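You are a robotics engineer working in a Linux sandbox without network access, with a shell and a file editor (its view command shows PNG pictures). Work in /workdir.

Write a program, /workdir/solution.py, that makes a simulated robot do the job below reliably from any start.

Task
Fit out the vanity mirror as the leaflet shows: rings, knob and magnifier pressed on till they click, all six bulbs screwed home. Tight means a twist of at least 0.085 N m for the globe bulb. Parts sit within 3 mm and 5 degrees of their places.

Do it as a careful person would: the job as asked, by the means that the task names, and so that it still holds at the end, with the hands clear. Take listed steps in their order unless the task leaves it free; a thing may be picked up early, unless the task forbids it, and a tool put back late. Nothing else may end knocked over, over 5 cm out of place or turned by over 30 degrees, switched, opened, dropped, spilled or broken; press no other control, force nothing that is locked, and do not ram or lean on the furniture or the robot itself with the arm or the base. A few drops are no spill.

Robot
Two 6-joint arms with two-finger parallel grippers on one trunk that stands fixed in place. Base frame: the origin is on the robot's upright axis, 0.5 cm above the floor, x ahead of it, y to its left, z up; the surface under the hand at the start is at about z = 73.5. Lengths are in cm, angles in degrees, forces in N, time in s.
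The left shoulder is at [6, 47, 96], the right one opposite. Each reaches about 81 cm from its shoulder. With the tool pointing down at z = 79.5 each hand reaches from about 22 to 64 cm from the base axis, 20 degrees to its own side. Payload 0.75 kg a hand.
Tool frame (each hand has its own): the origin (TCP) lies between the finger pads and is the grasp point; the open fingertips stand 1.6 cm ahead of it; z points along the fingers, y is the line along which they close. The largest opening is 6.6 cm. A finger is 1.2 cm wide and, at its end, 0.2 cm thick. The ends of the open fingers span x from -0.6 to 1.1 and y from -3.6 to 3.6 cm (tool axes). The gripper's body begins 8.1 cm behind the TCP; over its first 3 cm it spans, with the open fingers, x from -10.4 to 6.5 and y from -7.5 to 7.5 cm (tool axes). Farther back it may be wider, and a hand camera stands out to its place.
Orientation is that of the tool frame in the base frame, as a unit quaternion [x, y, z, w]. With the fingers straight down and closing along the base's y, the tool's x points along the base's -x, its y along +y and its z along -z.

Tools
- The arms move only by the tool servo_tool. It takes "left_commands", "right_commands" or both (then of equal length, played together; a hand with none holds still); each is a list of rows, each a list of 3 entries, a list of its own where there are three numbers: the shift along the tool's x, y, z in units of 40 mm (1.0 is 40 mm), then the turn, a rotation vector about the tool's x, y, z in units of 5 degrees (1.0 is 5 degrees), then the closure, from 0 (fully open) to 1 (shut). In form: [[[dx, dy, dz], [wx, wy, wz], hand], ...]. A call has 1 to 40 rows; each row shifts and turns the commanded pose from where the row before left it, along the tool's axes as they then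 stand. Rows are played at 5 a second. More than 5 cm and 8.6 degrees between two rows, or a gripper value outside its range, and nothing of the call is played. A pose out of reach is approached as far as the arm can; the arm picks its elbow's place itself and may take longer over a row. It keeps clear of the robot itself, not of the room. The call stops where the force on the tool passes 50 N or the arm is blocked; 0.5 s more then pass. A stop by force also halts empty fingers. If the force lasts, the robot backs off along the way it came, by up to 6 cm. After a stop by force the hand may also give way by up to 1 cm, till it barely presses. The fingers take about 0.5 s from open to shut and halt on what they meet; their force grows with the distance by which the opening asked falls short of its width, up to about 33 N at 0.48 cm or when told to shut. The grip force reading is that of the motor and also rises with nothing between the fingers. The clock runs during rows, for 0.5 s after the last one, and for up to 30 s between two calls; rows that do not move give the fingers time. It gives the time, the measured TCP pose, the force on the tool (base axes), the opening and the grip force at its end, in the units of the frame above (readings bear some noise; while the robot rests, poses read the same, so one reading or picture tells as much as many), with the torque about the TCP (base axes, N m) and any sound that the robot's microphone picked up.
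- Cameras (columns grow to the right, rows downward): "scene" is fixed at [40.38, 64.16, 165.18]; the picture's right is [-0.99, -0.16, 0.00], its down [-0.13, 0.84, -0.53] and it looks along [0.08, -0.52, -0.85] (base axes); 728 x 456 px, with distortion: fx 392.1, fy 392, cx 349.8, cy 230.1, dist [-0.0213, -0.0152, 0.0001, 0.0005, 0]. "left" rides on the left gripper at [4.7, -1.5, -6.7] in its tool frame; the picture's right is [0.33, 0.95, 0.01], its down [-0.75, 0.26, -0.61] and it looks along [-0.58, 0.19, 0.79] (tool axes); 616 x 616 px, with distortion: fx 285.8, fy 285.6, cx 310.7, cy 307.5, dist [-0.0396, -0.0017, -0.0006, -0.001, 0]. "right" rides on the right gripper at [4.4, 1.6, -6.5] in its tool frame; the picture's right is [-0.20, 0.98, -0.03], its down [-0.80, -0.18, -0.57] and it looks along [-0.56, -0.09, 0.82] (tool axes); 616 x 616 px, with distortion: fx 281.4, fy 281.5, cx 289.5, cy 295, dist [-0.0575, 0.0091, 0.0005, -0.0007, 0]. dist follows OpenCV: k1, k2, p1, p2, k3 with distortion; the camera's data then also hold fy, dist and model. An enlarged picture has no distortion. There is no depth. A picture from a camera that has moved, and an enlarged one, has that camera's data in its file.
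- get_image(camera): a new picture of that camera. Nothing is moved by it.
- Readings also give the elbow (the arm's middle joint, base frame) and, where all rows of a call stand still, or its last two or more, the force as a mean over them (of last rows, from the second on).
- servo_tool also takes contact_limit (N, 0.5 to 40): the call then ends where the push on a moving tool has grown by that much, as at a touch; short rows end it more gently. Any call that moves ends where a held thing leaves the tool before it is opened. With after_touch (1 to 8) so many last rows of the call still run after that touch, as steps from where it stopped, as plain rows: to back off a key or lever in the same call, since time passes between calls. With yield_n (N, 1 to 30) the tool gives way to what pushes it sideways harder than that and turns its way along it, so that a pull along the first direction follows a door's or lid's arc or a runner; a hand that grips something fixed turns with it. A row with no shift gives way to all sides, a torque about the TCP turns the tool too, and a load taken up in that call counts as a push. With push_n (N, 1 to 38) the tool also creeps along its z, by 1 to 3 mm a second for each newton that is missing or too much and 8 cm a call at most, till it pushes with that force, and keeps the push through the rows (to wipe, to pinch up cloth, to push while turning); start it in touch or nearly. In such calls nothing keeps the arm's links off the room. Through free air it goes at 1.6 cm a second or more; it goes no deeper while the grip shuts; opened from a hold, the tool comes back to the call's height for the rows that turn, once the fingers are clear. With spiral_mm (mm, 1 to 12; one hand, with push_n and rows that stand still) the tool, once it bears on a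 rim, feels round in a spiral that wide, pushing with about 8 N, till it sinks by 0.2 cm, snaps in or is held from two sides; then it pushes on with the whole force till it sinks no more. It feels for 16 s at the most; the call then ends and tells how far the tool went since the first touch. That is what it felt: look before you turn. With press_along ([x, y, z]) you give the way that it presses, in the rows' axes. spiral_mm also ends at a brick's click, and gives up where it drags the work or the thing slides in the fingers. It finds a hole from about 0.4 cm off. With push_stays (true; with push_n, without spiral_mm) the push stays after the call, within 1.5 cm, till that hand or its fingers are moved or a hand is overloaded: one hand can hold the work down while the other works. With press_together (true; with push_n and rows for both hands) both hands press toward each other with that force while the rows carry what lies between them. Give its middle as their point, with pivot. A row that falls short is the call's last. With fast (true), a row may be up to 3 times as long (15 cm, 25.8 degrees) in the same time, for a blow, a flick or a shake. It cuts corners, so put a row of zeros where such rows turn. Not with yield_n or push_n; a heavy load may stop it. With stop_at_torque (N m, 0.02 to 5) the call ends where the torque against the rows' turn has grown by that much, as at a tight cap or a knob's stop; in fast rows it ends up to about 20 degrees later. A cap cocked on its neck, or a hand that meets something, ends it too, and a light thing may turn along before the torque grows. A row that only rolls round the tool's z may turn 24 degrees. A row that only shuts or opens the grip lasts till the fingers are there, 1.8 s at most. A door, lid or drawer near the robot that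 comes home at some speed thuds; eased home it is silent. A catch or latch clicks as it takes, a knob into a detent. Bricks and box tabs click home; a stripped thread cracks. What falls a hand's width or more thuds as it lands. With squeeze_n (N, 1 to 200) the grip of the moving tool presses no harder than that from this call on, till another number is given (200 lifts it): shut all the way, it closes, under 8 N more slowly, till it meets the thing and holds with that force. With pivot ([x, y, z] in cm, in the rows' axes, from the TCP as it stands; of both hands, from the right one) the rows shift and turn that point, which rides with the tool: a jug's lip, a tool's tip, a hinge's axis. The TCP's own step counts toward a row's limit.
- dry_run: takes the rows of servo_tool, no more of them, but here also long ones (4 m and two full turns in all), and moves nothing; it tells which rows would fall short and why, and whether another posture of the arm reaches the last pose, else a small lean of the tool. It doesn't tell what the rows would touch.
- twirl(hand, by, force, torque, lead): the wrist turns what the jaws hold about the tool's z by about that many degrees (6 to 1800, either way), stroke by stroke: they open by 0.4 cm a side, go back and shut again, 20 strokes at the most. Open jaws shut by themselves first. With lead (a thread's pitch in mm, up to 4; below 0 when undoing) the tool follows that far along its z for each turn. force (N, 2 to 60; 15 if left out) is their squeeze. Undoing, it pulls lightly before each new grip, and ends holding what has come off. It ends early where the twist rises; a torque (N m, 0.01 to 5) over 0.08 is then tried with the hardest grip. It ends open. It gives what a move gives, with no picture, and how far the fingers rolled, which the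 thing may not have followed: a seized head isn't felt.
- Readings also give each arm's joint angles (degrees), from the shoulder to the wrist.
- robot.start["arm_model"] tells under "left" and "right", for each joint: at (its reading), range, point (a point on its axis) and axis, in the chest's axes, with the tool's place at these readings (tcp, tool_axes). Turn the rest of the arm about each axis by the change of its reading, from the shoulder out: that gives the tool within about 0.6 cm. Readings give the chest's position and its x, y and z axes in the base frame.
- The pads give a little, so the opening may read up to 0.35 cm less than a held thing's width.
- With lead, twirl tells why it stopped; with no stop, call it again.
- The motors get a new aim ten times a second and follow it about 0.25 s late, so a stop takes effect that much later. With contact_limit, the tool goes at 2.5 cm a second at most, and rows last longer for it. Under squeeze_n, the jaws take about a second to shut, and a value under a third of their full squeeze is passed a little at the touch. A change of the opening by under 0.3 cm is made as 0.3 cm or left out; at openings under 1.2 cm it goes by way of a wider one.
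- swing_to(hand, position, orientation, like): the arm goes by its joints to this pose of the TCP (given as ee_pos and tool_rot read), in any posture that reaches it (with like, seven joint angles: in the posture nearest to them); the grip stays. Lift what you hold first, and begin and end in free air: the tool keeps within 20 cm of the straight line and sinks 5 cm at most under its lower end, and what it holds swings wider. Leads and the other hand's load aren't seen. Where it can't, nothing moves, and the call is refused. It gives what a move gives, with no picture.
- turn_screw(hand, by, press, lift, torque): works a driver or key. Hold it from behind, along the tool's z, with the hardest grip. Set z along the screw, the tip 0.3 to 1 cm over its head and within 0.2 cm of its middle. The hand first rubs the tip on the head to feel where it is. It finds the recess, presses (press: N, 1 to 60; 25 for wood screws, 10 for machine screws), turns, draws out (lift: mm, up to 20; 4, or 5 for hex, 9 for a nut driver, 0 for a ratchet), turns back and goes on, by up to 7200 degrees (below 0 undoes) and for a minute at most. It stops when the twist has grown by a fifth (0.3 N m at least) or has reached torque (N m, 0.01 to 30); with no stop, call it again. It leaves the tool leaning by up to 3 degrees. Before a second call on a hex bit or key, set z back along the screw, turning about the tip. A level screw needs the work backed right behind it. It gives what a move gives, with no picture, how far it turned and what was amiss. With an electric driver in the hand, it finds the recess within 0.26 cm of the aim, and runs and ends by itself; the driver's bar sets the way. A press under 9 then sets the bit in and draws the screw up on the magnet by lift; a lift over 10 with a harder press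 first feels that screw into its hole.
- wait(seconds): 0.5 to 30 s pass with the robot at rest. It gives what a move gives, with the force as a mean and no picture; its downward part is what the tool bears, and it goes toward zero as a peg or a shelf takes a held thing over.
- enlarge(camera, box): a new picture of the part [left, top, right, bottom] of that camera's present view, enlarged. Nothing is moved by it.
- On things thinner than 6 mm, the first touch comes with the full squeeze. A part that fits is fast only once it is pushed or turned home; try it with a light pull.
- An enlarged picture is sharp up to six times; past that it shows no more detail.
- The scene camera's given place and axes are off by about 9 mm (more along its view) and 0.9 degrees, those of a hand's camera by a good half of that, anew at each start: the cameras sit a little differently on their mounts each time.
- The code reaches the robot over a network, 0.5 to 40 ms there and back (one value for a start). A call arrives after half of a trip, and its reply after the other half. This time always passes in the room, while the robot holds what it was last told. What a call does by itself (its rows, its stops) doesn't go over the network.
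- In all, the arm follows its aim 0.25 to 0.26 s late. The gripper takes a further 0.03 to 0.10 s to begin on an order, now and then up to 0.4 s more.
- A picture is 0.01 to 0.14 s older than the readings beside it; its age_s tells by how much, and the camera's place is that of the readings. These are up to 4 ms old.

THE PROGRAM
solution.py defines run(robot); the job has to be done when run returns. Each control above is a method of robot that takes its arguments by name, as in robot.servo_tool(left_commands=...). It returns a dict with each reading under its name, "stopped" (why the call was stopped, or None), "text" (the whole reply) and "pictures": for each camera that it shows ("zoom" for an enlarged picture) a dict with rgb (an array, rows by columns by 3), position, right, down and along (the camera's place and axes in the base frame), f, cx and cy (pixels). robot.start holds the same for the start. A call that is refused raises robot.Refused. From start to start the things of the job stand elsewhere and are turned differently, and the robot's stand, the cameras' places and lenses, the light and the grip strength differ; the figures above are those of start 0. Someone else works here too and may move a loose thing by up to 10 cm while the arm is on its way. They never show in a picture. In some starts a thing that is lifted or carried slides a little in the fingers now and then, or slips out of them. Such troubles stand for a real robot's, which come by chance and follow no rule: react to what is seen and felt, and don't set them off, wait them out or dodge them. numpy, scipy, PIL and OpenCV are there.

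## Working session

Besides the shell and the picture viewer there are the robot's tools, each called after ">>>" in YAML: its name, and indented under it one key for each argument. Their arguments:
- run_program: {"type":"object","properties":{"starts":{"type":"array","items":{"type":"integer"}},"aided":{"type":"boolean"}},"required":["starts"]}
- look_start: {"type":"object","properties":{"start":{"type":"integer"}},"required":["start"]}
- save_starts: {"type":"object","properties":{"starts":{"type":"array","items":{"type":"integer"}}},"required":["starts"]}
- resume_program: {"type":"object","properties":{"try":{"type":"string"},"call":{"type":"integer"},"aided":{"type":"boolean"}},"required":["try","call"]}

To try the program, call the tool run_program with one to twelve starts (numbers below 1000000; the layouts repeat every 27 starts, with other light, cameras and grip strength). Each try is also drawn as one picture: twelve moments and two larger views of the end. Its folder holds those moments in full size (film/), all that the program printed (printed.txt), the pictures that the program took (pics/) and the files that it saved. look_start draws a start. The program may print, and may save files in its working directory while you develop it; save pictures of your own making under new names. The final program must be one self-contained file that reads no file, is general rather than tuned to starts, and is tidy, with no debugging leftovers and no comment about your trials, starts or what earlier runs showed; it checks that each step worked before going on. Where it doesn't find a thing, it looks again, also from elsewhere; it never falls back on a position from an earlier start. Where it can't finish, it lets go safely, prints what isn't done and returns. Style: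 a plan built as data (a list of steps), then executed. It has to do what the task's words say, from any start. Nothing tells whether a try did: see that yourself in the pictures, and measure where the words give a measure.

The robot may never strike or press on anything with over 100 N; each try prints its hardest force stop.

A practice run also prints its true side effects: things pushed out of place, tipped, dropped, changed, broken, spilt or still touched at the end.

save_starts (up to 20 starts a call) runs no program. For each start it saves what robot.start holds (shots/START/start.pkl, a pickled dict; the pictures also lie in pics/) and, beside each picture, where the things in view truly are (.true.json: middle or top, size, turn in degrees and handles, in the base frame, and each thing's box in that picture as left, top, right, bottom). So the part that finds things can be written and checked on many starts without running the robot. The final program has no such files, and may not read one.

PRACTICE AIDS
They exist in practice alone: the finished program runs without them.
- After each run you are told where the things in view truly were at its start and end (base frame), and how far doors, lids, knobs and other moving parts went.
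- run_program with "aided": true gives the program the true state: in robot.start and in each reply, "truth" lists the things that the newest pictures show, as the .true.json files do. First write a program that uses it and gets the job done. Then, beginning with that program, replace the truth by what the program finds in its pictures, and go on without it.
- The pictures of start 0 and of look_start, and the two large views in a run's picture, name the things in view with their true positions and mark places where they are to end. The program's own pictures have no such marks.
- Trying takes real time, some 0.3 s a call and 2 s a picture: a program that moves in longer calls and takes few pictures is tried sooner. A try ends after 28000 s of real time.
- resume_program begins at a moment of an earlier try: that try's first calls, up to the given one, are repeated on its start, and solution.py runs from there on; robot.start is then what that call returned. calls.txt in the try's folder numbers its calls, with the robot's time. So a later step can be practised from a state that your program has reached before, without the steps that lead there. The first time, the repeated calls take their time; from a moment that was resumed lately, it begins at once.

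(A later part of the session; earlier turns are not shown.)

```bash
cd /workdir && cat src/g_*.py
```

```text
# ---------------------------------------------------------------- the bench

PLATFORM = np.transpose(combinations((-20.0, 19.5), (-62.0, 62.0), (83.5,)))
RACK_TOP = np.transpose(combinations((-6.3, 6.3), (-9.8, 9.8), (2.1,)))
# The leaflet's frame lies in the middle of its front foot; it leans back along x.
LEAFLET_LAYERS = [np.transpose(combinations((0.365 * (top - 2.0) - 0.8, 21.0), (-22.0, 22.0), (top,)))
                  for top in np.arange(2.0, 29.0, 2.0)]
SWEEP = ([FOLDED + WAIST * waist for waist in (0.0, 30.0, 60.0)]
         + [STRETCHED + WAIST * waist for waist in (60.0, 45.0, 30.0, 15.0, 0.0)])


@dataclass(eq=False)
class Part:
    kind: Kind
    pose: Pose

    def solids(self):
        if self.kind is not BULB:
            return [self.pose(self.kind.body)]
        return [self.pose.p + circle(radius, height, 24) for radius, height in ((2.0, 0.9), (1.75, 1.5), (1.3, 2.0))]

    def base(self, girth=1.0):
        return [self.pose(points * [girth, girth, 1.0]) for points in (NECK, THREAD) if self.kind is BULB]

    def outside(self):
        return [self.pose(self.kind.body)] + self.base()


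@dataclass(eq=False)
class Step:
    """One part to be fitted: `placed` once it is on its peg or socket, `done` once it is fast."""
    kind: Kind
    seat: np.ndarray
    placed: bool = False
    done: bool = False


def cells_of(points, cell=CELL):
    return np.round((np.asarray(points)[..., :2] - CHART_CORNER) / cell).astype(np.int32)


def paint(chart, points, value, cell=CELL):
    """Fills the convex outline of these points in a chart."""
    cv2.fillConvexPoly(chart, cv2.convexHull(cells_of(points, cell)[:, ::-1].copy()), float(value))


def disc(radius):
    return cv2.getStructuringElement(cv2.MORPH_ELLIPSE, (2 * round(radius) + 1,) * 2)


class Terrain:
    """The height of everything on the table, widened by each of some margins."""

    FINE, MARGINS, PRICES = CELL / 2.0, (0.25, 0.75, 1.25, 2.0), (np.inf, 6.0, 2.0, 0.7)

    def __init__(self, table, solids):
        heights = np.full(2 * np.array(CHART_SIZE), table, np.float32)
        for points in sorted(solids, key=lambda points: points[:, 2].max()):
            paint(heights, points, points[:, 2].max(), self.FINE)
        self.layers = np.dstack([cv2.dilate(heights, disc(margin / self.FINE)) for margin in self.MARGINS])

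    def gaps(self, points):
        """How far each point is above each layer."""
        cells = np.clip(cells_of(points, self.FINE), 0, np.array(self.layers.shape[:2]) - 1)
        return points[..., 2:] - self.layers[cells[..., 0], cells[..., 1]]

    def cramp(self, tools, opening):
        """A price for how near the gripper comes to things at each tool pose; infinite if it would touch."""
        near = np.any(self.gaps(tools(finger_points(opening))) < 0.0, axis=-2)
        near |= np.any(self.gaps(tools(GRIPPER_BODY)) < self.MARGINS, axis=-2)
        return np.where(near, self.PRICES, 0.0).max(-1)

    def hazard(self, way):
        """A price for how near to things a body passes, given its points at each stage of its way."""
        return np.sum(np.maximum(1.5 - self.gaps(way).min(1), 0.0) @ [10.0, 3.0, 1.0, 0.5])


class Bench:
    """The two arms and what they have seen of the table."""

    def __init__(self, robot):
        self.calibration = Calibration()
        self.arms = [Arm(robot, hand, self.calibration) for hand in SIDE]
        self.plan, self.loose, self.missed = [], [], []
        self.rack = self.leaflet = self.on_table = None

    @property
    def mirror(self):
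        return self.calibration.mirror()

    @property
    def table(self):
        return self.mirror.p[2] - PLATE_HEIGHT

    @property
    def clicked(self):
        return any(arm.clicked for arm in self.arms)

    def mounted(self, plan=None):
        return [Part(step.kind, self.mirror @ upright(step.seat + Z * self.height_of(step)))
                for step in plan or self.plan if step.placed]

    @staticmethod
    def height_of(step):
        return SCREWED_HOME if step.kind is BULB and step.done else step.kind.resting

    def terrain(self, without=None, plan=None, headroom=0.2):
        """The terrain as it is, or with another plan. Of the part `without`, which is to be gripped, only the
        core of a bulb's base counts."""
        things = [self.mirror(SOCKET_BODY + socket) for socket in SOCKETS]
        things += [self.mirror(peg + circle(0.5, PEG_HEIGHT)) for peg in (THIN_PEG, THICK_PEG)]
        for part in self.loose + self.mounted(plan):
            things += part.base(0.6) if part is without else part.base() + part.solids()
        things += [self.rack(RACK_TOP)] if self.rack else []
        things += [self.leaflet(layer) for layer in LEAFLET_LAYERS] if self.leaflet else []
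        return Terrain(self.table, [PLATFORM, self.mirror(PLATE_TOP)] + [points + Z * headroom for points in things])

    def supports(self):
        """A chart of the heights on which a part can lie."""
        heights = np.full(CHART_SIZE, self.table)
        for points in ([self.rack(RACK_TOP)] if self.rack else []) + [self.mirror(PLATE_TOP)]:
            paint(heights, points, points[0, 2])
        return heights

    # ------------------------------------------------------------ following the mirror

    def mirror_contours(self, view, pose):
        contours = plate_contours(view, pose)
        placed = [step for step in self.plan if step.placed]
        for socket in SOCKETS:
            if not any(step.seat is socket for step in placed):
                contours += outline(view, pose, SOCKET_BODY + socket, BLUE)
        for step in placed:
            if step.kind is RING:
                contours += outline(view, pose, RING_BODY + step.seat, ANY_CHANGE, 0.6)
            elif step.kind is not BULB:
                contours += outline(view, pose, step.kind.body + step.seat, BLUE)
        return contours

    def hide(self, view, held=None):
        """Places a view and marks in it what stands in front of the mirror."""
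        view.place()
        for part in self.loose + self.mounted():
            if part.kind is BULB:
                view.cover(part.pose(GLOBE), 4)
                view.cover(part.pose(np.r_[NECK, THREAD]) if part in self.loose else part.pose(NECK))
        if held is not None:
            for points in held.outside():
                view.cover(points, 6)

    def follow_mirror(self, view, held=None):
        """Fits the mirror to a view, searching ever more widely, and learns from it. Tells whether it was found."""
        self.hide(view, held)
        expected, shape = self.mirror, self.mirror_contours
        doubt = self.calibration.expectation(view.arm.hand, view.q)
        deviation = math.sqrt(doubt[0, 0] + doubt[1, 1])
        loose = 9.0 * doubt + spread(1.0, 1.0, 0.0, 0.0, 0.0, 4.0)
        start = best_shift(view, shape, expected, [X, Y], np.clip(3.0 * deviation, 0.3, 2.5))
        fit = fit_pose(view, shape, expected, 9.0 * doubt, (8, 6, 4, 3, 2, 2), start)
        if fit.support < 0.75:
            starts = [best_shift(view, shape, expected @ upright(np.zeros(3), yaw), [X, Y], 2.0, 3.0) for yaw in (0, -3, 3)]
            fits = [fit_pose(view, shape, expected, loose, (18, 14, 10, 8, 6, 4, 3, 2, 2), start) for start in starts]
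            fit = max([fit] + fits, key=lambda other: other.support * (other.matches > 80) + 0.1 * (other is fit))
        if fit.support < 0.6:
            fit = search_mirror(view, shape, expected.p[2], loose)
            fit.support *= fit.matches > 220
        if fit.support < 0.6 or fit.matches < 25:
            return False
        miss = expected.step_to(fit.pose)
        self.calibration.loosen_mirror(2.0 * max(norm(miss[:2]) - 3.0 * deviation, 0.0),
                                       2.0 * max(abs(miss[5]) - 3.0 * math.sqrt(doubt[5, 5]), 0.0))
        self.calibration.learn(view.arm.hand, view.q, fit)
        view.place()
        return True

    def faces_mirror(self, view):
        return look_up(view, self.mirror(box_points((-13.0, 13.0), (-11.0, 11.0), (0.0, 0.0))), 55.0)[1].mean() > 0.5

    def blindness(self, arm, tools):
        """A price for how few of the mirror's corners and sockets the camera faces at each of these tool poses."""
        cameras = tools @ arm.mount
        rays = (self.mirror(np.r_[PLATE_TOP, GLASS_CORNERS, SOCKETS]) - cameras.p[..., None, :]) @ cameras.R
        return 2.0 * ramp(np.sum(np.abs(rays[..., :2]).max(-1) < 0.9 * rays[..., 2], axis=-1), 8.0, 1.0)

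    # ------------------------------------------------------------ looking over the table

    def sweep(self, arm):
        views = []
        for posture in SWEEP:
            arm.swing(posture)
            views.append(arm.look())
        arm.swing(HOME)
        return views

    def get_to_know(self):
        """Finds the mirror, calibrates each arm on it and takes stock of the table."""
        views = []
        for arm in self.arms:
            arm.jump(HOME)
        for arm in self.arms:
            own = self.sweep(arm)
            if arm.find_mount(own) < 0.5:
                raise Trouble(f"the {arm.hand} camera does not show its fingers")
            for view in own:
                view.place()
            arm.palette = Palette(own)
            views += own
        self.find_mirror(views)
        for arm in self.arms:
            for back, height, lean, roll in ((14.0, 13.0, 0.0, 50.0), (14.0, 13.0, 0.0, -50.0), (8.0, 12.0, 30.0, 0.0)):
                toward = outward(arm.hand, self.mirror.p)
                pose = leaning(upright(self.mirror.p, toward)([-back, 0.0, height]), toward, lean, roll)
                if np.isfinite(arm.strain(pose)):
                    arm.swing(arm.joints(pose))
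                    self.follow_mirror(arm.look())
            arm.swing(HOME)
        self.take_stock(views)

    def find_mirror(self, views):
        height, fits = USUAL_TABLE + PLATE_HEIGHT, []
        for view in views:
            view.place()
            fits.append(search_mirror(view, self.mirror_contours, height, spread([1.5] * 3, [4.0] * 3)))
        merits = [fit.matches * (fit.support > 0.7) for fit in fits]
        if max(merits) < 180:
            raise Trouble("the mirror is nowhere to be seen")
        best = fits[np.argmax(merits)].pose
        self.calibration.place_mirror(upright([*best.p[:2], height], heading(best.R[:, 0])), [3.0, 3.0, 0.8, 6.0])
        for k in np.argsort(merits)[::-1]:
            if merits[k] >= 180:
                self.follow_mirror(views[k])

    def survey(self):
        """Looks over the whole table again, starting with both arms at home."""
        self.loose, views = [], [view for arm in self.arms for view in self.sweep(arm)]
        self.calibration.loosen_mirror(0.3, 1.0)
        for view in views:
            if self.faces_mirror(view):
                self.follow_mirror(view)
        self.take_stock(views)

    def take_stock(self, views):
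        """Finds the table's outline, the leaflet, the rack and the parts that are still loose."""
        self.loose = []
        for view in views:
            self.hide(view)
        for arm in self.arms:
            frame = self.mirror(np.concatenate([segment([x, -12.5, 0.0], [x, 12.5, 0.0], 20) for x in (-14.2, 14.2)]))
            whites = colours_at([view for view in views if view.arm is arm], frame)
            arm.palette.white = np.median(whites, axis=0) if len(whites) > 10 else arm.palette.white
        self.rack, green = self.find_rack(views), chart_of(views, self.table, greenish) > 0.3
        _, labels, stats, _ = cv2.connectedComponentsWithStats(cv2.morphologyEx(np.uint8(green), cv2.MORPH_OPEN, disc(2)))
        large = 1 + np.flatnonzero(stats[1:, cv2.CC_STAT_AREA] > 600)
        self.on_table = np.zeros(CHART_SIZE, np.uint8)
        paint(self.on_table, np.r_[CHART[np.isin(labels, large)], self.mirror(PLATE_TOP)[:, :2]], 1)
        self.leaflet = self.find_leaflet(views)
        searched = cv2.dilate(self.on_table, disc(2))
        for points in [self.mirror(seat + circle(2.0, 0.0)) for seat in SOCKETS] + [p.solids()[0] for p in self.mounted()]:
            paint(searched, points, 0)
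        for view in views:
            self.hide(view)
            if self.leaflet:
                view.cover(self.leaflet(np.r_[LEAFLET_LAYERS[0] * [1, 1, 0] + X, LEAFLET_LAYERS[-1][:2]]))
        self.find_parts(views, searched > 0)

    def find_rack(self, views):
        place, match = best_place(chart_of(views, self.table + 2.1, golden), RACK_PATCHES, range(0, 180, 2), self.table)
        return place if match > 0.5 else None

    def find_leaflet(self, views):
        for view in views:
            for points in [self.mirror(np.r_[PLATE_TOP, PLATE_TOP - Z * PLATE_HEIGHT])]:
                view.cover(points, 5)
        chart = -chart_of(views, self.table, greenish) * cv2.erode(self.on_table, disc(3))
        place, match = best_place(chart, LEAFLET_PATCHES, range(-40, 41, 2), self.table)
        return place if match > 0.3 else None

    def find_parts(self, views, searched):
        """Takes the likeliest place of any kind of part that is still wanted, again and again."""
        wanted = {kind: count - sum(part.kind is kind for part in self.mounted()) for kind, count in PARTS}
        supports = self.supports()
        evidence = {kind: evidence_of(kind, views, supports, searched) * np.where(supports > self.table, 0.8, 1.0)
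                    for kind in wanted if wanted[kind]}
        self.evidence = evidence  # DEV
        while any(wanted.values()):
            kind = max((kind for kind in wanted if wanted[kind]), key=lambda kind: evidence[kind].max())
            cell = np.unravel_index(evidence[kind].argmax(), CHART_SIZE)
            if evidence[kind][cell] < 0.35:
                break
            pose = upright(np.r_[CHART[cell], supports[cell] + kind.lying])
            if evidence[kind][cell] * distinctness(kind, nearest_views(views, pose.p), pose) < kind.distinctness:
                paint(evidence[kind], pose(circle(1.5, 0.0)), 0.0)
                continue
            self.loose.append(Part(kind, self.lie_of_bulb(views, pose.p) if kind is BULB else pose))
            self.loose[-1].ev = evidence[kind][cell]  # DEV
            wanted[kind] -= 1
            for other, chart in evidence.items():
                paint(chart, pose(circle(0.85 * (kind.radius + other.radius), 0.0)), 0.0)

    def support_under(self, points):
        cells = np.clip(cells_of(points), 0, np.array(CHART_SIZE) - 1)
        return self.supports()[cells[..., 0], cells[..., 1]]

    def lie_of_bulb(self, views, position, before=None):
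        """The pose of a bulb whose globe is about here, by where the nearest views show its base."""
        views = nearest_views(views, position)
        if before is None:
            position = globe_centre(views, globe_centre(views, position))
        floor = self.support_under(position)
        if self.table < floor < self.mirror.p[2] and position[2] - floor > 2.55:
            return upright(position)
        poses = bulb_at(position, *combinations(range(0, 360, 8), (30.0, 54.0, LYING_TILT, 102.0)))
        threads = poses(THREAD[::6])
        scores = -0.1 * ramp(np.abs((threads[..., 2] - self.support_under(threads)).min(1) - 0.3), 0.5, 1.2)
        if before is not None:
            scores += 0.25 * (poses.R[:, :, 2] @ before.R[:, 2] > 0.97)
        for view in views:
            centre = fit_pose(view, globe_contours, upright(position), spread([0.3] * 3, [0.1] * 3), (5, 3, 2)).pose.p
            scores += base_scores(view, poses.shifted(centre - position)) / len(views)
        return poses[scores.argmax()]
```

```bash
cd /workdir && cat src/h_*.py
```

```text
# ---------------------------------------------------------------- choosing holds and routes

LEANS, LONG_LEANS, YAWS = (0, 10, 20, 30, 38, 45, 52), tuple(range(24, 61, 4)), np.arange(0.0, 360.0, 15.0)
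TIP_CORNERS = np.array([[-0.095, 0.0, TIP_AHEAD], [0.945, 0.0, TIP_AHEAD]])
ON_THE_GLASS = np.transpose(combinations((-3.5, 0.0, 3.5), (-1.5, 3.0, 7.5), (0.0,)))
RELAY_PRICE, DETOUR_PRICE, FARTHEST_REACH = 6.0, 40.0, 76.0
# How much nearer to the fingertips a part is taken, how much room is kept over other things, and the price.
BOLDNESS = [(0.0, 0.2, 0.0), (0.5, 0.2, 2.5), (0.9, 0.2, 4.5), (0.7, -0.1, 7.0), (0.9, -0.4, 9.0)]


@dataclass
class Move:
    """An arm takes a part by `hold`, its tool pose in the part's frame, to a seat or to the pose `relay`."""
    cost: float
    arm: Arm
    part: Part
    hold: Pose
    relay: Pose = None


def anchored(rotations, own_point, position):
    """The tool poses with these rotations that have a point of their own at this position."""
    return Pose(rotations, position - (rotations @ own_point[..., None])[..., 0])


def hovering(tools):
    return tools.shifted(1.5 * Z - 3.5 * tools.R[..., 2])


def lean_of(tools):
    return np.degrees(np.arccos(np.clip(-tools.R[..., 2, 2], -1.0, 1.0)))


def holds_on(kind, pose, towards=YAWS, stretch=0.0):
    """The tool poses that grip a part which lies like this, in the part's frame. With `stretch` they take it
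    that much nearer to the fingertips and lean more."""
    leans = LONG_LEANS if stretch else LEANS
    if kind is BULB:
        rotations = leaning(pose.p, *combinations(towards, leans, range(0, 360, 10 if stretch else 20))).R
        holds = pose.inverse() @ anchored(rotations, np.array([0.35, 0.0, 0.3 + stretch]), pose.p)
        return holds[np.abs(holds.R[:, 2, 1]) < 0.7 + 0.16 * stretch * (holds.R[:, 2, 2] < 0.3)]
    towards, leans = combinations(towards, (-30, -15) + leans)
    holds = anchored(leaning(pose.p, towards, leans).R, [0.42, 0.0, 1.2] + 0.004 * leans[:, None] * X, np.zeros(3))
    return holds.shifted(Z * ((0.2 + 0.3 * stretch) * kind.height - holds(TIP_CORNERS)[..., 2:].min(1)))


def efforts(arm, tools, opening, terrain):
    """How awkward it is to come down to each of these tool poses; infinite where it can't be done."""
    leans = lean_of(tools)
    costs = np.where(leans < 66.0, arm.strain(tools) + (leans / 35.0) ** 2 + 6.0 * ramp(leans, 45.0, 66.0) ** 2, np.inf)
    for more in (lambda poses: 0.3 * arm.strain(poses.shifted(6.0 * Z)), lambda poses: terrain.cramp(poses, opening),
                 lambda poses: 0.5 * terrain.cramp(hovering(poses), FULL_OPENING)):
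        usable = np.isfinite(costs)
        costs[usable] += more(tools[usable])
    return costs


def some_usable(holds, costs, count):
    """The cheapest of the holds, and others spread evenly over all that are usable."""
    order = np.argsort(costs)[:np.isfinite(costs).sum()]
    chosen = order[np.unique((np.linspace(0.0, 0.999, count) ** 2 * len(order)).astype(int))] if len(order) else order
    return holds[chosen], costs[chosen]


class Router:
    """Finds the easiest way to bring a part to a step's seat: straight, or by laying it down once between."""

    def __init__(self, bench, step):
        self.bench, self.kind, self.terrain = bench, step.kind, bench.terrain()
        self.seats = upright(bench.mirror(step.seat) + Z * step.kind.resting, YAWS)

    def seating(self, arm, holds, slack=0.0):
        """The effort of seating the part by each hold, for each yaw. A bulb's base has to face the camera."""
        base = -holds.R[:, 2]
        fitting = (base[:, 0] > 0.55 - slack) & (np.abs(base[:, 1]) < 0.35 + slack) | (self.kind is not BULB)
        costs, tools = np.full((len(base), len(YAWS)), np.inf), self.seats @ holds[fitting][:, None]
        costs[fitting] = efforts(arm, tools, self.kind.opening, self.terrain) + self.bench.blindness(arm, tools.shifted(3.0 * Z))
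        return costs

    def lying_at(self, place):
        position, yaws = place + Z * self.kind.lying, YAWS[::2]
        return bulb_at(position, yaws, LYING_TILT) if self.kind is BULB else upright(position, yaws)

    def free_places(self):
        bench = self.bench
        bare = (self.terrain.layers[::2, ::2, 0] < bench.table + 0.1) & (bench.on_table > 0)
        free = cv2.erode(np.uint8(bare), disc(6.5 / CELL))[::6, ::6] > 0
        places = [place for place in chart_points(bench.table)[::6, ::6][free]
                  if 25.0 < min(radius(hand, place) for hand in SIDE) < 58.0]
        return places[::len(places) // 24 + 1] + [place for place in bench.mirror(ON_THE_GLASS)
                                                  if all(norm(flat(part.pose.p - place)) > 9.0 for part in bench.loose)]

    def picks_of(self, part, plan=None):
        """For each arm that can take the part, usable holds and their efforts. Where there are few, bolder
        ones are added."""
        picks = []
        for arm in self.bench.arms:
            outwards = outward(arm.hand, part.pose.p) + np.arange(-60.0, 61.0, 4.0)
            for stretch, headroom, price in BOLDNESS * (radius(arm.hand, part.pose.p) < FARTHEST_REACH):
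                holds = holds_on(self.kind, part.pose, outwards if stretch else YAWS, stretch)
                costs = price + efforts(arm, part.pose @ holds, self.kind.opening, self.bench.terrain(part, plan, headroom))
                usable = np.isfinite(costs)
                picks += [(arm, part, holds[usable], costs[usable])] * bool(usable.any())
                if usable.sum() > (20 if self.kind is BULB else 0):
                    break
        return picks

    def best_move(self):
        """Parts that the finished mirror would wall in are taken first."""
        parts = [part for part in self.bench.loose if part.kind is self.kind]
        finished = [replace(step, placed=True, done=True) for step in self.bench.plan]
        walled_in = [part for part in parts if all(costs.min() > 9.0 for *_, costs in self.picks_of(part, finished))]
        for some in (walled_in, parts):
            moves = [move for move in self.moves(some) if move.cost < (DETOUR_PRICE if some is walled_in else np.inf)]
            if moves:
                return min(moves, key=lambda move: move.cost)
        raise Trouble(f"no {self.kind.name} lies where it can be taken")

    def moves(self, parts):
        picks, moves = [pick for part in parts for pick in self.picks_of(part)], []
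        for arm, part, holds, costs in picks:
            costs = costs + self.seating(arm, holds).min(1)
            moves.append(Move(costs.min(), arm, part, holds[costs.argmin()]))
        if picks and min(move.cost for move in moves) > RELAY_PRICE + 3.0:
            onward = self.onward()
            for arm, part, holds, costs in sorted(picks, key=lambda pick: pick[3].min())[:4]:
                moves += self.relays(arm, part, *some_usable(holds, costs, 100), onward)
        return moves

    def onward(self):
        """For each free place, the ways in which the part can lie there and the effort from there to its seat."""
        holds, onward = holds_on(self.kind, self.lying_at(np.zeros(3))[0]), []
        usable = [(arm, *some_usable(holds, self.seating(arm, holds).min(1), 120)) for arm in self.bench.arms]
        if not any(len(seating) for _, _, seating in usable):
            raise Trouble(f"the {self.kind.name}'s place is out of reach")
        for place in self.free_places():
            poses = self.lying_at(place)
            costs = np.full(len(poses.p), DETOUR_PRICE + 0.3 * norm(place - self.seats.p[0]))
            for arm, own, seating in usable:
                picking = efforts(arm, poses[:, None] @ own, self.kind.opening, self.terrain)
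                costs = np.minimum(costs, np.min(picking + seating, axis=1, initial=np.inf))
            onward.append((poses, costs))
        return onward

    def relays(self, arm, part, holds, picking, onward):
        moves = []
        for poses, rest in onward:
            costs = picking + efforts(arm, poses[:, None] @ holds, self.kind.opening, self.terrain) + rest[:, None]
            lie, hold = np.unravel_index(costs.argmin(), costs.shape)
            moves.append(Move(costs.min() + RELAY_PRICE, arm, part, holds[hold], poses[lie]))
        return moves

    def resting_place(self, arm):
        """The pose in which the arm can lay down most easily what it carries."""
        lies = [self.lying_at(place) for place in self.free_places()]
        hold = arm.load.pose.inverse()
        spins = upright(np.zeros(3), YAWS[::2])
        poses = [poses[:, None] @ spins for poses in lies]
        costs = np.array([efforts(arm, pose @ hold, self.kind.opening, self.terrain) for pose in poses])
        if not np.isfinite(costs).any():
            raise Trouble(f"there is no room to lay the {self.kind.name} down")
        place, *lie = np.unravel_index(costs.argmin(), costs.shape)
        return poses[place][tuple(lie)]
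```

```bash
cd /workdir && cat src/i_*.py src/j_*.py
```

```text
# ---------------------------------------------------------------- fitting the parts

PRESSING_OPENINGS = {KNOB: 1.2, MAGNIFIER: 2.0, RING: 2.6}
GLOBE_ON_AXIS, SINKING = np.array([0.12, 0.0, 0.1]), THREAD_PITCH / 360.0
RUNNING_SQUEEZE, TIGHTENING_SQUEEZE, TWIST_WANTED = 4.5, 12, 0.17


class Fitter(Bench):
    """The moves by which parts are brought to the mirror and made fast."""

    # ------------------------------------------------------------ getting about

    def travel(self, arm, goal):
        """Brings the tool down to a pose, by the shortest of some ways that clears everything."""
        body = [finger_points(arm.opening), GRIPPER_BODY] + (arm.load.outside() if arm.load else [])
        body, terrain, ways = np.concatenate(body), self.terrain(), []
        for level in (8.0, 12.0, 17.0, 23.0):
            start, end = (arm.raised(pose, max(self.table + level - pose.p[2], 0.0)) for pose in (arm.pose, goal))
            first, last = arm.joints(start), arm.joints(end)
            for stops in ([first, last], [first, HOME + WAIST * first[0], HOME + WAIST * last[0], last]):
                path = [q for ends in zip(stops, stops[1:]) for q in arm.arc(*ends)]
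                hazard = terrain.hazard(np.array([self.calibration.tool(arm.hand, q)(body) for q in path]))
                ways.append((hazard + 0.02 * (len(path) + level), start, path))
        _, start, path = min(ways, key=lambda way: way[0])
        if norm(start.p - arm.pose.p) > 0.3:
            arm.glide(start, 2.5)
        arm.move(path + path[-1:])
        arm.jump(arm.command)
        arm.glide(goal, 2.0)

    def go_home(self, arm):
        if not arm.at_home:
            self.travel(arm, self.calibration.tool(arm.hand, HOME))

    def make_way_for(self, arm):
        self.go_home(next(other for other in self.arms if other is not arm))

    def come_over(self, arm, goal):
        """Comes to well above a pose on the mirror, and looks at the mirror from where the camera overlooks it."""
        back = -unit(flat(goal.R[:, 2])) * min(10.0 * math.tan(math.radians(max(lean_of(goal) - 15.0, 0.0))), 7.0)
        lookouts = [arm.raised(goal.shifted(share * back), 5.0) for share in (1.0, 0.5, 0.0)]
        self.make_way_for(arm)
        self.travel(arm, min(lookouts, key=lambda pose: np.isinf(arm.strain(pose)) or pose.p[2] < lookouts[-1].p[2] - 0.5))
        self.sight_mirror(arm)
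        if norm(flat(arm.pose.p - goal.p)) > 1.0:
            arm.glide(arm.raised(goal, 4.0), 2.5)

    def sight_mirror(self, arm, insisting=True):
        """Looks at the mirror from where the arm stands and measures what it carries."""
        view = arm.look()
        found = self.follow_mirror(view, arm.carried())
        if arm.load:
            self.measure_load(arm, view)
        if insisting and not found and self.blindness(arm, arm.pose) < 1.0:
            raise Trouble("the mirror is not where it was")
        return view

    # ------------------------------------------------------------ picking up and laying down

    def locate(self, arm, part):
        """The pose of a loose part, seen from just above it. Where it was missed before and the look over the
        table has found it again, a faint outline will do."""
        view, kind = arm.look(), part.kind
        if self.faces_mirror(view):
            self.follow_mirror(view)
        view.place()
        shape = globe_contours if kind is BULB else kind.contours
        confirmed = any(norm(place - part.pose.p) < 1.2 for place in self.missed)
        start = best_shift(view, shape, part.pose, [X, Y], 0.5 if confirmed else 2.0)
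        start = best_shift(view, shape, start, [X, Y], 0.4)
        fit = fit_pose(view, shape, start, spread(0.4, 0.4, 0.3, [0.3] * 3), (8, 6, 4, 3, 2))
        clear = fit.support > 0.45 and contrast(view, shape, fit.pose, np.zeros((1, 3)))[0] > kind.distinctness + 0.05
        if not clear and not confirmed:
            self.missed.append(part.pose.p)
            raise Trouble(f"the {kind.name} is no longer where it was")
        if kind is not BULB:
            return upright(fit.pose.p)
        pose = self.lie_of_bulb([view], fit.pose.p, part.pose)
        return fit_pose(view, bulb_contours, pose, spread([0.1] * 3, [5.0] * 3), (10, 8, 6, 4, 3)).pose

    def pick(self, move):
        """Lifts the part and tells whether it did; it doesn't if the part lies too differently for this hold."""
        arm, part, kind = move.arm, move.part, move.part.kind
        before, grasp = part.pose, part.pose @ move.hold
        self.make_way_for(arm)
        arm.grip(FULL_OPENING)
        self.travel(arm, hovering(grasp))
        part.pose = self.locate(arm, part)
        grasp = Pose(turn_between(before.R[:, 2], part.pose.R[:, 2]) @ before.R, part.pose.p) @ move.hold
        change = max(norm(part.pose.p - before.p) / 0.7, angle_between(part.pose.R[:, 2], before.R[:, 2]) / 12.0)
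        usable = np.isfinite(efforts(arm, grasp[None], kind.opening, self.terrain(without=part))[0])
        if change > (1.0 if usable else 0.25):
            return False
        arm.grip(kind.opening)
        arm.follow(arm.line(grasp, 1.0), free=False)
        arm.grip(0.0, kind.squeeze)
        if not kind.fills(arm.opening):
            arm.grip(kind.opening)
            raise Trouble(f"the fingers missed the {kind.name}")
        self.loose.remove(part)
        held = arm.pose.inverse() @ part.pose
        arm.load = Part(kind, Pose(held.R, held.p * [1.0, 0.0, 1.0]))
        arm.rise(6.0)
        self.measure_load(arm, arm.look())
        return True

    def measure_load(self, arm, view):
        """Finds how the part sits in the fingers; it may have slid."""
        kind, expected, tool = arm.load.kind, arm.carried().pose, arm.pose
        if not kind.fills(arm.opening):
            arm.load = None
            raise Trouble(f"the {kind.name} has left the fingers")
        view.place()
        axes = np.kron(np.eye(2), tool.R)
        doubt = axes @ spread(0.15, 0.08, 0.15, [4.0] * 3 if kind is BULB else [0.7, 2.5, 0.7]) @ axes.T
        fit = fit_pose(view, kind.contours, expected, doubt, (8, 5, 3, 2, 2))
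        if fit.support < 0.7:
            start = best_shift(view, kind.contours, expected, [tool.R[:, 0], tool.R[:, 2]], 1.0)
            wider = fit_pose(view, kind.contours, expected, 9.0 * doubt, (12, 8, 5, 3, 2, 2), start)
            fit = wider if wider.support > fit.support + 0.1 else fit
        if fit.support > 0.5:
            arm.load.pose = tool.inverse() @ fit.pose

    def lay_down(self, arm, pose):
        kind, goal = arm.load.kind, pose @ arm.load.pose.inverse()
        self.travel(arm, arm.raised(goal, 4.0))
        view = arm.look()
        if self.faces_mirror(view):
            self.follow_mirror(view, arm.carried())
        self.measure_load(arm, view)
        rotation = turn_between(goal.R @ arm.load.pose.R[:, 2], pose.R[:, 2]) @ goal.R
        place = np.r_[pose.p[:2], self.support_under(pose.p) + kind.lying]
        arm.follow(arm.line(anchored(rotation, arm.load.pose.p, place - 0.15 * Z), 1.0), free=False)
        self.loose.append(Part(kind, Pose(pose.R, np.r_[arm.carried().pose.p[:2], place[2]])))
        self.release(arm, kind)

    def release(self, arm, kind):
        arm.grip(kind.opening)
        arm.load = None
        arm.follow(arm.line(hovering(arm.pose), 1.5), free=False)
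        self.calibration.loosen_mirror(0.1, 0.3)

    # ------------------------------------------------------------ putting on

    def put_on(self, arm, step):
        """Slides the carried part onto its peg or socket and lets go."""
        kind, router, hold = step.kind, Router(self, step), arm.load.pose.inverse()
        costs = router.seating(arm, hold[None], slack=0.15)[0]
        if not np.isfinite(costs).any():
            raise Trouble(f"the {kind.name} sits badly in the fingers")
        planned = (router.seats[costs.argmin()] @ hold).R
        for listener in self.arms:
            listener.clicked = False

        def over(height):
            rotation = turn_between(planned @ arm.load.pose.R[:, 2], Z) @ planned
            return anchored(rotation, arm.load.pose.p, self.mirror(step.seat) + Z * height)

        def offset():
            return arm.carried().pose.p - self.mirror(step.seat)

        for _ in range(5):
            self.come_over(arm, over(kind.entering + 2.0))
            arm.glide(over(kind.entering + 2.0))
            self.sight_mirror(arm)
            arm.follow(arm.line(over(kind.entering - 0.5), 1.0), free=False)
            for _ in range(2 * (kind is BULB)):
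                if kind.entering - 0.35 < offset()[2] < kind.entering:
                    arm.follow(arm.line(over(kind.entering - 0.5), 1.0), free=False)
            if offset()[2] < kind.entering - 0.28:
                arm.follow(arm.line(over(kind.resting - 0.2), 0.5), free=False)
            if kind is not BULB and offset()[2] > kind.resting + 0.25:
                arm.feel_round()
                self.calibration.loosen_mirror(0.1, 0.3)
            self.calibration.loosen_mirror(0.05, 0.15)
            if offset()[2] < kind.resting + 0.5:
                self.sight_mirror(arm, insisting=False)
            if offset()[2] < kind.resting + 0.35 and norm(offset()[:2]) < 0.4:
                step.placed = True
                self.release(arm, kind)
                step.done = kind is not BULB and self.clicked
                return
            arm.follow(arm.line(arm.raised(arm.pose, kind.entering + 4.5 - offset()[2]), 1.5), free=False)
        raise Trouble(f"the {kind.name} does not go on")

    def bring(self, step):
        """Brings a part to the step's seat, laying it down between if one hold doesn't get it there."""
        for _ in range(10):
            move = Router(self, step).best_move()
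            if self.pick(move):
                if move.relay is None:
                    return self.put_on(move.arm, step)
                self.lay_down(move.arm, move.relay)
        raise Trouble(f"no {step.kind.name} could be brought to its place")

    # ------------------------------------------------------------ making fast

    def press(self, step):
        """Presses a part down with the fingertips, harder and harder, till it clicks."""
        opening, rise = PRESSING_OPENINGS[step.kind], Z * (step.kind.resting + step.kind.height)
        towards, leans = combinations(YAWS, LEANS)
        tips = TIP_CORNERS[1] - 0.52 * X * (leans[:, None] == 0.0)
        tools, terrain = anchored(leaning(rise, towards, leans).R, tips, self.mirror(step.seat) + rise), self.terrain()
        costs = np.array([efforts(arm, tools.shifted(0.8 * Z), opening, terrain) + arm.at_home
                          + self.blindness(arm, tools.shifted(3.0 * Z)) for arm in self.arms])
        if not np.isfinite(costs).any():
            raise Trouble(f"the {step.kind.name} is out of reach")
        which, k = np.unravel_index(costs.argmin(), costs.shape)
        arm = self.arms[which]

        def over(height):
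            return anchored(tools.R[k], tips[k], self.mirror(step.seat) + rise + Z * height)

        self.come_over(arm, over(2.0))
        arm.grip(opening)
        path = arm.line(over(-0.15), 1.0)
        arm.follow(path + path[-1:] * 2, free=False)
        touching, unloaded = arm.command, arm.force
        for force in range(6, 40, 4):
            if self.clicked or arm.stopped:
                break
            lacking = np.clip(force * Z - (arm.force - unloaded), -6.0, 6.0)
            arm.send([arm.command + arm.bear_down(arm.pose(tips[k]), -lacking)] * 4)
        arm.send([0.5 * (touching + arm.command), touching])
        step.done = self.clicked
        arm.follow(arm.line(arm.raised(arm.pose, 3.0), 1.5), free=False)
        self.calibration.loosen_mirror(0.15, 0.5)
        if not step.done:
            raise Trouble(f"the {step.kind.name} did not click")

    def screwing_pose(self, step):
        """The arm and tool rotation for turning a bulb, and how far the tool can roll to each side."""
        others = [other for other in self.plan if other is not step]
        terrain, rolls, choices = self.terrain(plan=others), np.arange(-168.0, 169.0, 6.0), []
        globe, middle = self.mirror(step.seat) + Z * SCREWED_HOME, len(rolls) // 2
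        for arm in self.arms:
            towards, leans = combinations(outward(arm.hand, globe) + np.arange(-45, 46, 15), (0, 8, *range(15, 51, 5)))
            tools = anchored(leaning(globe, towards[:, None], leans[:, None], rolls).R, GLOBE_ON_AXIS, globe)
            costs = efforts(arm, tools, BULB.opening, terrain)
            costs[(np.abs(tools.R[..., 2, 1]) > 0.27) | (costs > costs[:, middle, None] + 3.5)] = np.inf
            for rotation, lean, usable, cost in zip(tools.R[:, middle], leans, np.isfinite(costs), costs[:, middle]):
                reach = [np.argmin(np.r_[side, False]) - 1 for side in (usable[middle::-1], usable[middle:])]
                span = rolls[middle - reach[0]], rolls[middle + reach[1]]
                if usable[middle] and span[1] - span[0] >= 30.0:
                    cost += 150.0 / ((span[1] - span[0]) * math.cos(math.radians(lean))) + arm.at_home
                    choices.append((cost, arm, rotation, span))
        if not choices:
            raise Trouble("the bulb is out of reach")
        return min(choices, key=lambda choice: choice[0])[1:]

    def bulb_height(self, arm, step, expected):
        view = self.sight_mirror(arm)
        globe = upright(self.mirror(step.seat) + Z * expected)
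        start = best_shift(view, globe_contours, globe, [Z, np.zeros(3)], 0.8, 1.5)
        fit = fit_pose(view, globe_contours, start, spread(0.04, 0.04, 0.3, [0.1] * 3), (5, 3, 2, 2))
        if fit.support < 0.4:
            raise Trouble("the bulb is not in its socket")
        return fit.pose.p[2] - self.mirror.p[2]

    def screw(self, step):
        """Runs a bulb down with a light grip, looking between rounds how far it has sunk, and ends when it
        sinks no more and has taken the wanted twist."""
        arm, rotation, (low, high) = self.screwing_pose(step)
        upright_share, squeeze = -rotation[2, 2], RUNNING_SQUEEZE
        spare = 120.0 + 220.0 * norm(flat(rotation[:, 2]))

        def at(height):
            return anchored(rotation, GLOBE_ON_AXIS, self.mirror(step.seat) + Z * height)

        self.come_over(arm, at(BULB.resting + 2.0))
        arm.grip(FULL_OPENING)
        arm.glide(hovering(at(BULB.resting)))
        height = self.bulb_height(arm, step, BULB.resting)
        for _ in range(9):
            left = max(height - SCREWED_HOME, 0.0) / SINKING
            ending = left < 140.0
            angle = left + spare if ending else min(left - 50.0, 660.0)
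            span = (max(low, -30.0), min(high - 6.0, 24.0)) if ending else (low, high)
            arm.grip(BULB.opening)
            arm.follow(arm.line(at(height - 0.5 * min(angle, left) * SINKING), 1.0), free=False)
            rolled = upright_share * self.turn_bulb(arm, angle / upright_share, span, squeeze)
            twist = upright_share * self.tighten(arm, TWIST_WANTED / upright_share) if ending else 0.0
            sinking = min(rolled, left) * SINKING
            arm.grip(BULB.opening)
            arm.roll([(BULB.opening, SIDE[arm.hand] * (arm.joints(at(height)) - arm.q)[5])], squeeze)
            arm.follow(arm.line(hovering(at(BULB.resting)), 1.5), free=False)
            arm.jump(arm.command)
            arm.grip(FULL_OPENING)
            self.calibration.loosen_mirror(0.15, 0.6)
            before, height = height, self.bulb_height(arm, step, height - sinking)
            held_back = (angle if ending else rolled) * SINKING - (before - height)
            step.done = held_back > 0.045 and height < SCREWED_HOME + 0.15 and twist >= 0.75 * TWIST_WANTED
            if step.done:
                return
            squeeze += 2.5 * (not ending and held_back > 0.6 * sinking)
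        raise Trouble("the bulb does not get tight")

    @staticmethod
    def turn_bulb(arm, roll, span, squeeze):
        """Rolls the shut fingers by this much, in strokes that stay within the span. Tells how far it got
        before the bulb stayed behind."""
        count = math.ceil(roll / (span[1] - span[0]))
        stroke = roll / count
        for done, back in enumerate([np.clip(-0.5 * stroke, span[0], span[1] - stroke)] + [-stroke] * (count - 1)):
            if not arm.roll([(BULB.opening, back), (0.0, stroke)], squeeze):
                return done * stroke
            if arm.opening < 1.5 * GLOBE_RADIUS:
                raise Trouble("the fingers missed the bulb")
        return roll

    @staticmethod
    def tighten(arm, wanted):
        """Rolls on a little at a time with a firm grip, and tells the greatest torque that it met."""
        torque = 0.0
        for _ in range(5):
            arm.roll([(0.0, 2.0)], TIGHTENING_SQUEEZE)
            torque = max(torque, -arm.torque @ arm.pose.R[:, 2])
            if torque >= wanted:
                break
        return torque

    # ------------------------------------------------------------ the plan

    def recover(self):
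        """Lays down what is still carried, takes the hands clear and looks over the table again."""
        for arm in self.arms:
            arm.shunned += [] if arm.at_home else [arm.q]
        self.let_go()
        self.survey()

    def let_go(self):
        for arm in sorted(self.arms, key=lambda arm: arm.at_home):
            if arm.load and arm.load.kind.fills(arm.opening):
                self.lay_down(arm, Router(self, Step(arm.load.kind, np.zeros(3))).resting_place(arm))
            arm.load = None
            arm.grip(arm.opening + 1.6)
            self.go_home(arm)
            arm.grip(FULL_OPENING)

    def make_plan(self):
        """The leaflet's steps in their order; of the sockets, those farthest from the bulbs' arm come first."""
        bulbs = [part.pose.p for part in self.loose if part.kind is BULB]
        hand = min(SIDE, key=lambda side: sum(radius(side, place) for place in bulbs))
        sockets = sorted(SOCKETS, key=lambda socket: -radius(hand, self.mirror(socket)))
        return ([Step(KNOB, THIN_PEG), Step(MAGNIFIER, THICK_PEG)]
                + [Step(RING, socket) for socket in sockets] + [Step(BULB, socket) for socket in sockets])

    def carry_out(self, step):
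        if not step.placed:
            self.bring(step)
        if not step.done:
            (self.screw if step.kind is BULB else self.press)(step)
        for arm in self.arms:
            arm.shunned = []


def attempt(action, robot):
    """Runs an action and tells whether it worked."""
    try:
        action()
        return True
    except (Trouble, robot.Refused) as trouble:
        print(f"Setback: {trouble}")
        return False


def run(robot):
    fitter = Fitter(robot)
    if not any(attempt(fitter.get_to_know, robot) for _ in range(2)):
        print("Not done: nothing was fitted.")
        return
    fitter.plan = fitter.make_plan()
    for step in fitter.plan:
        if any(other.seat is step.seat and not other.done for other in fitter.plan[:fitter.plan.index(step)]):
            continue
        for _ in range(6):
            if attempt(lambda: fitter.carry_out(step), robot):
                break
            attempt(fitter.recover, robot)
    attempt(fitter.let_go, robot)
    undone = [step.kind.name for step in fitter.plan if not step.done]
    print(f"Not done: {', '.join(undone)}." if undone else "The mirror is fitted out.")
```

```bash
cd /workdir && cat exp/dev.py exp/help.py tmp/an.py tmp/v1.py tmp/v2.py tmp/map.py tmp/ed.py exp/e17.py; cat runs/028_start227/printed.txt | tail -30
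```

```text
import pickle, time, traceback, sys
np.set_printoptions(precision=2,suppress=True,linewidth=200)
LOG=[]; SPY=[None]
class Spy:
    def __init__(s,robot): s.robot=robot; s.start=robot.start; s.Refused=robot.Refused; s.n=0; s.t=0; s.truth=robot.start.get('truth'); LOG.append(dict(call='start',r=robot.start)); SPY[0]=s
    def __getattr__(s,name):
        def f(**kw):
            r=getattr(s.robot,name)(**kw); s.n+=1; s.last=r; s.t=r.get('t',s.t)
            if r.get('truth'): s.truth=r['truth']
            q=dict(r)
            if name in('get_image','enlarge'): q['pictures']={k:{**v,'rgb':cv2.imencode('.webp',np.asarray(v['rgb'],np.uint8),[cv2.IMWRITE_WEBP_QUALITY,92])[1]} for k,v in q['pictures'].items()}
            else: q.pop('truth',None); q.pop('text',None)
            LOG.append(dict(call=name,n=s.n,kw=kw,r=q)); return r
        return f
def note(tag,**kw): LOG.append(dict(call='note',tag=tag,n=SPY[0].n,t=SPY[0].t,**kw))
def plain(x):
    if isinstance(x,Pose): return ('Pose',x.R.copy(),x.p.copy())
    if isinstance(x,Fit): return ('Fit',plain(x.pose),x.support,x.matches)
    if isinstance(x,Part): return ('Part',x.kind.name,plain(x.pose))
    if isinstance(x,Step): return ('Step',x.kind.name,x.seat.copy(),x.placed,x.done)
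    if isinstance(x,Move): return ('Move',x.cost,x.arm.hand,plain(x.part),plain(x.hold),plain(x.relay))
    if isinstance(x,Arm): return ('Arm',x.hand,x.q.copy(),x.command.copy(),plain(x.load),plain(x.mount),x.opening,x.force.copy(),x.leads.copy(),x.palette and (x.palette.table,x.palette.white),plain(x.given_mount),x.way.copy(),x.closure)
    if isinstance(x,(list,tuple)): return [plain(y) for y in x] if len(x)<20 else None
    if isinstance(x,np.ndarray): return x.copy() if x.size<50 else None
    return x if isinstance(x,(int,float,str,bool,np.floating,np.bool_)) else None
FIT=[None]
def state():
    f=FIT[0]; return dict(cal=f.calibration.state.copy(),cov=f.calibration.covariance.astype(np.float32),arms=plain(f.arms),loose=plain(f.loose),plan=plain(f.plan),on_table=f.on_table is not None and np.packbits(f.on_table),rack=plain(f.rack),leaflet=plain(f.leaflet))
def trace(owner,name,full=False):
    old=owner[name] if isinstance(owner,dict) else getattr(owner,name); static=not isinstance(owner,dict) and isinstance(owner.__dict__.get(name),staticmethod)
    def new(*a,**k):
        if isinstance(a[0],Bench): FIT[0]=a[0]
        note('>'+name,args=plain(a),state=state() if full else None)
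        try: r=old(*a,**k)
        except Exception as e: note('!'+name,error=str(e)); raise
        note('<'+name,args=plain(a),result=plain(r),state=state() if full else None); return r
    if isinstance(owner,dict): owner[name]=new
    else: setattr(owner,name,staticmethod(new) if static else new)
for name in('pick','locate','measure_load','lay_down','put_on','press','screw','bulb_height','carry_out','recover','sight_mirror'): trace(Fitter,name,True)
for name in('travel','tighten','screwing_pose','release'): trace(Fitter,name)
for name in('follow_mirror','take_stock'): trace(Bench,name,True)
for name in('line','follow','feel_round'): trace(Arm,name)
trace(Router,'best_move'); trace(globals(),'fit_pose')
final_run=run
def run(robot):
    t0=time.process_time()
    try: (main if 'main' in globals() else final_run)(Spy(robot))
    except Exception: traceback.print_exc(file=sys.stdout)
    print('calls',SPY[0].n,'pics',sum(e['call'] in('get_image','enlarge') for e in LOG),'t',round(SPY[0].t),'cpu',round(time.process_time()-t0))
    pickle.dump(LOG,open('log.pkl','wb'))
def P_(t): return t and Pose(t[1],t[2])
KINDS={k.name:k for k,_ in PARTS}
def part_(t): return t and Part(KINDS[t[1]],P_(t[2]))
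def seat_(s): return next(x for x in SOCKETS+[THIN_PEG,THICK_PEG] if np.allclose(x,s))
def rebuild(st):
    B=Fitter.__new__(Fitter); B.calibration=Calibration(); B.calibration.state=st['cal'].copy(); B.calibration.covariance=st['cov'].astype(float); B.arms=[]
    for t in st['arms']:
        a=Arm.__new__(Arm); a.calibration=B.calibration; a.hand,a.q,a.command,a.load,a.mount,a.opening,a.force,a.leads=t[1],t[2],t[3],part_(t[4]),P_(t[5]),t[6],t[7],t[8]; a.given_mount=P_(t[10])
        a.way,a.closure=t[11:13] if len(t)>11 else (-np.ones(6),0.); a.clicked=False; a.stopped=None; a.shunned=[]; B.missed=[]
        a.palette=Palette.__new__(Palette); a.palette.table,a.palette.white=t[9] or (None,None); B.arms.append(a)
    B.loose=[part_(t) for t in st['loose'] or []]; B.plan=[Step(KINDS[t[1]],seat_(t[2]),t[3],t[4]) for t in st['plan'] or []]; B.rack=P_(st['rack']); B.leaflet=P_(st['leaflet'])
    if st.get('on_table') is None: B.on_table=np.zeros(CHART_SIZE,np.uint8); paint(B.on_table,np.transpose(combinations((30,80),(-52,52))),1)
    elif st['on_table'] is not False: B.on_table=np.unpackbits(st['on_table'])[:CHART_SIZE[0]*CHART_SIZE[1]].reshape(CHART_SIZE)
    return B
def revive(robot,run,n):
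    L=pickle.load(open(f'/workdir/runs/{run}/log.pkl','rb')); B=rebuild([e for e in L if e.get('state') and e['n']==n][-1]['state']); FIT[0]=B
    for a in B.arms: a.robot=robot
    robot.n=n; return B
exec(open('/workdir/tmp/off.py').read())
exec(open('/workdir/exp/help.py').read())
class Log:
    def __init__(s,run):
        d=run if '/' in run else (glob.glob(f'/workdir/runs/{run}')+sorted(glob.glob(f'/workdir/runs/{run}*')))[0]; s.dir=d
        s.L=pickle.load(open(d+'/log.pkl','rb')); s.calls={e['n']:e for e in s.L if e['call'] not in('note','start')}
    def notes(s,tag): return [(i,e) for i,e in enumerate(s.L) if e.get('tag')==tag]
    def bench(s,st): return rebuild(st)
    def view(s,B,n):
        e=s.calls[n]; hand=e['kw']['camera']; a=[x for x in B.arms if x.hand==hand][0]; pic=list(unpack(e['r'])['pictures'].values())[0]
        r=next(s.calls[k]['r'] for k in range(n,0,-1) if hand+'_ee_pos' in s.calls[k]['r']); a.clicked=False; a.read(r)
        a.q=refined(hand,a.q,camera_pose(pic)@a.given_mount.inverse(),.02); v=HandView(pic,a); v.place(); v.truth=e['r'].get('truth'); return v
    def lastpic(s,n): return next(k for k in range(n,0,-1) if s.calls[k]['call'] in('get_image','enlarge'))
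    def nextpic(s,n): return next(k for k in range(n+1,10**4) if s.calls[k]['call'] in('get_image','enlarge'))
    def show(s,lo=0,hi=1e9,fits=False):
        depth=0
        for e in s.L:
            if e['call']=='start' or not lo<=e['n']<=hi: continue
            if e['call']!='note':
                r=e['r']
                if r.get('stopped') or r.get('heard'): print('     ',e['n'],r.get('stopped'),r.get('heard'))
                continue
            t=e['tag']; a=e.get('args'); R=e.get('result')
            if t[0]=='!': print(e['n'],t,e['error'][:50]) if t[1:] not in('carry_out','pick','put_on') else 0
            elif t=='>carry_out': print(e['n'],'==',a[1][1],a[1][2][:2],'t',round(e['t']))
            elif t=='<best_move': print(e['n'],'move',f'{R[1]:.1f}',R[2],R[3][2][2],'lean',round(float(lean_of(P_(R[3][2])@P_(R[4])))),'relay' if R[5] else '',R[5][2] if R[5] else '')
            elif t=='<fit_pose': last=R; fits and print('      fit',f'{R[2]:.2f}',R[3])
            elif t=='<locate': print(e['n'],' locate',f'{last[2]:.2f}',P_(a[2][2]).step_to(P_(R)))
            elif t=='>measure_load': before=part_(a[1][4])
            elif t=='<measure_load': print(e['n'],' load',f'{last[2]:.2f}',last[3],before.pose.step_to(part_(a[1][4]).pose),f'w{a[1][6]:.2f}')
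            elif t=='>follow_mirror': m0=e['state']['cal'][44:]; k0=0
            elif t=='<follow_mirror' and lo<e['n']: print(e['n'],' mirror',R,f'{last[2]:.2f}',last[3],e['state']['cal'][44:]-m0)
            elif t in('<bulb_height','<tighten'): print(e['n'],' ',t[1:],round(R,3),f'{last[2]:.2f}')
            elif t=='<screwing_pose': print(e['n'],' screw',R[0][1],'lean',round(math.degrees(math.acos(-R[1][2,2]))),R[2])
            elif t in('>press','>put_on','>lay_down','>recover'): print(e['n'],' ',t[1:])
if __name__=='__main__' and len(sys.argv)>1 and 'NOSHOW' not in globals():
    G=Log(sys.argv[1]); G.show(*map(int,sys.argv[2:4]))
NOSHOW=1
exec(open('/workdir/tmp/an.py').read())
# draw mirror + load model over pictures:  v1.py run n n n
G=Log(sys.argv[1]); ims=[]
for n in map(int,sys.argv[2:]):
    st=[e for e in G.L if e['call']=='note' and e.get('state') and e['n']==n]; st=st[min(1,len(st)-1)] if st else next(e for e in G.L if e['call']=='note' and e.get('state') and e['n']>=n)
    B=G.bench(st['state']); v=G.view(B,n); B.hide(v,v.arm.carried()); im=bgr(v); drawfit(im,v,B.mirror_contours,B.mirror); v.place()
    if v.arm.load: drawfit(im,v,v.arm.load.kind.contours,v.arm.carried().pose,(255,0,0))
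    for p in B.loose: drawfit(im,v,p.kind.contours,p.pose,(255,0,255))
    ims.append(im)
montage(ims,'tmp/m0.png',3 if len(ims)>4 else 2,.75 if len(ims)>4 else 1,sys.argv[2:])
NOSHOW=1
exec(open('/workdir/tmp/an.py').read())
# crops around the load: v2.py run:n ...
ims=[];Gs={}
for a in sys.argv[1:]:
    run,n=a.split(':'); n=int(n); G=Gs[run]=Gs.get(run) or Log(run); n=G.lastpic(n)
    st=[e for e in G.L if e['call']=='note' and e.get('state') and e['n']==n and e['tag'][0]=='<'][:3][-1]
    B=G.bench(st['state']); v=G.view(B,n); B.hide(v,v.arm.carried()); c=v.project(v.arm.pose([.4,0,1.8])).astype(int); s=2.2; h=110
    im=cv2.resize(bgr(v),None,fx=s,fy=s,interpolation=cv2.INTER_CUBIC); pr=v.project; 
    def dr(P,col): dots(im,(pr(P)+.5)*s-.5,col,1)
    dr(B.mirror(gather(v,B.mirror,B.mirror_contours(v,B.mirror))[0]),(0,0,255)); v.place()
    for peg,r in((THIN_PEG,.3),(THICK_PEG,.45)): dr(B.mirror(peg+lathe((r,0),(r-.1,1),count=12)),(0,255,0))
    if v.arm.load: P=v.arm.carried().pose; dr(P(gather(v,P,v.arm.load.kind.contours(v,P))[0]),(255,128,0))
    ims.append(im[max(int((c[1]-h)*s),0):int((c[1]+h)*s),int((c[0]-h)*s):int((c[0]+h)*s)])
montage(ims,'tmp/m0.png',3,1,sys.argv[1:])
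NOSHOW=1
exec(open('/workdir/tmp/an.py').read())
def topmap(B,extra=()):
    T=B.terrain(); h=T.layers[...,0]-B.table; im=cv2.applyColorMap(np.uint8(np.clip(np.sqrt(np.maximum(h,0))*55,0,255)),cv2.COLORMAP_JET)
    e=cv2.resize(cv2.morphologyEx(B.on_table,cv2.MORPH_GRADIENT,np.ones((2,2))),None,fx=2,fy=2)>0; im[e]=255
    for P,c in extra:
        for u in cells_of(P,.25).reshape(-1,2): cv2.circle(im,(int(u[1]),int(u[0])),0,c,-1)
    return im[::-1,::-1][40:,40:-40].copy()
def state_at(G,n): return G.bench(next(x['state'] for x in G.L[::-1] if x.get('state') and x['n']<=n))
import os
class F:
    def __init__(s,name):
        s.p=[f'/workdir/src/{f}' for f in os.listdir('/workdir/src') if f.startswith(name)][0] if len(name)==1 else name; s.s=open(s.p).read()
    def r(s,a,b,n=1):
        assert s.s.count(a)>=1 and (n==0 or s.s.count(a)==n),(s.s.count(a),a); s.s=s.s.replace(a,b); return s.w()
    def sub(s,a,b,new):
        i=s.s.index(a); j=s.s.index(b,i+1) if b else len(s.s); s.s=s.s[:i]+new+s.s[j:]; return s.w()
    def w(s): open(s.p,'w').write(s.s); return s
def main(robot):
    f=revive(robot,'022_start3',735)
    for a in f.arms: a.read(robot.start); a.clicked=False
    for step in [s for s in f.plan if not s.done]:
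        for _ in range(2):
            if attempt(lambda: f.bring(step), robot): break
            attempt(f.recover, robot)
    attempt(f.let_go,robot)
Setback: the bulb does not go on
Setback: the fingers missed the bulb
Setback: the bulb is not in its socket
Setback: the bulb is not in its socket
Setback: the bulb is not in its socket
Setback: the bulb is not in its socket
Setback: the bulb is not in its socket
Not done: bulb.
calls 1168 pics 272 t 1996 cpu 74
```

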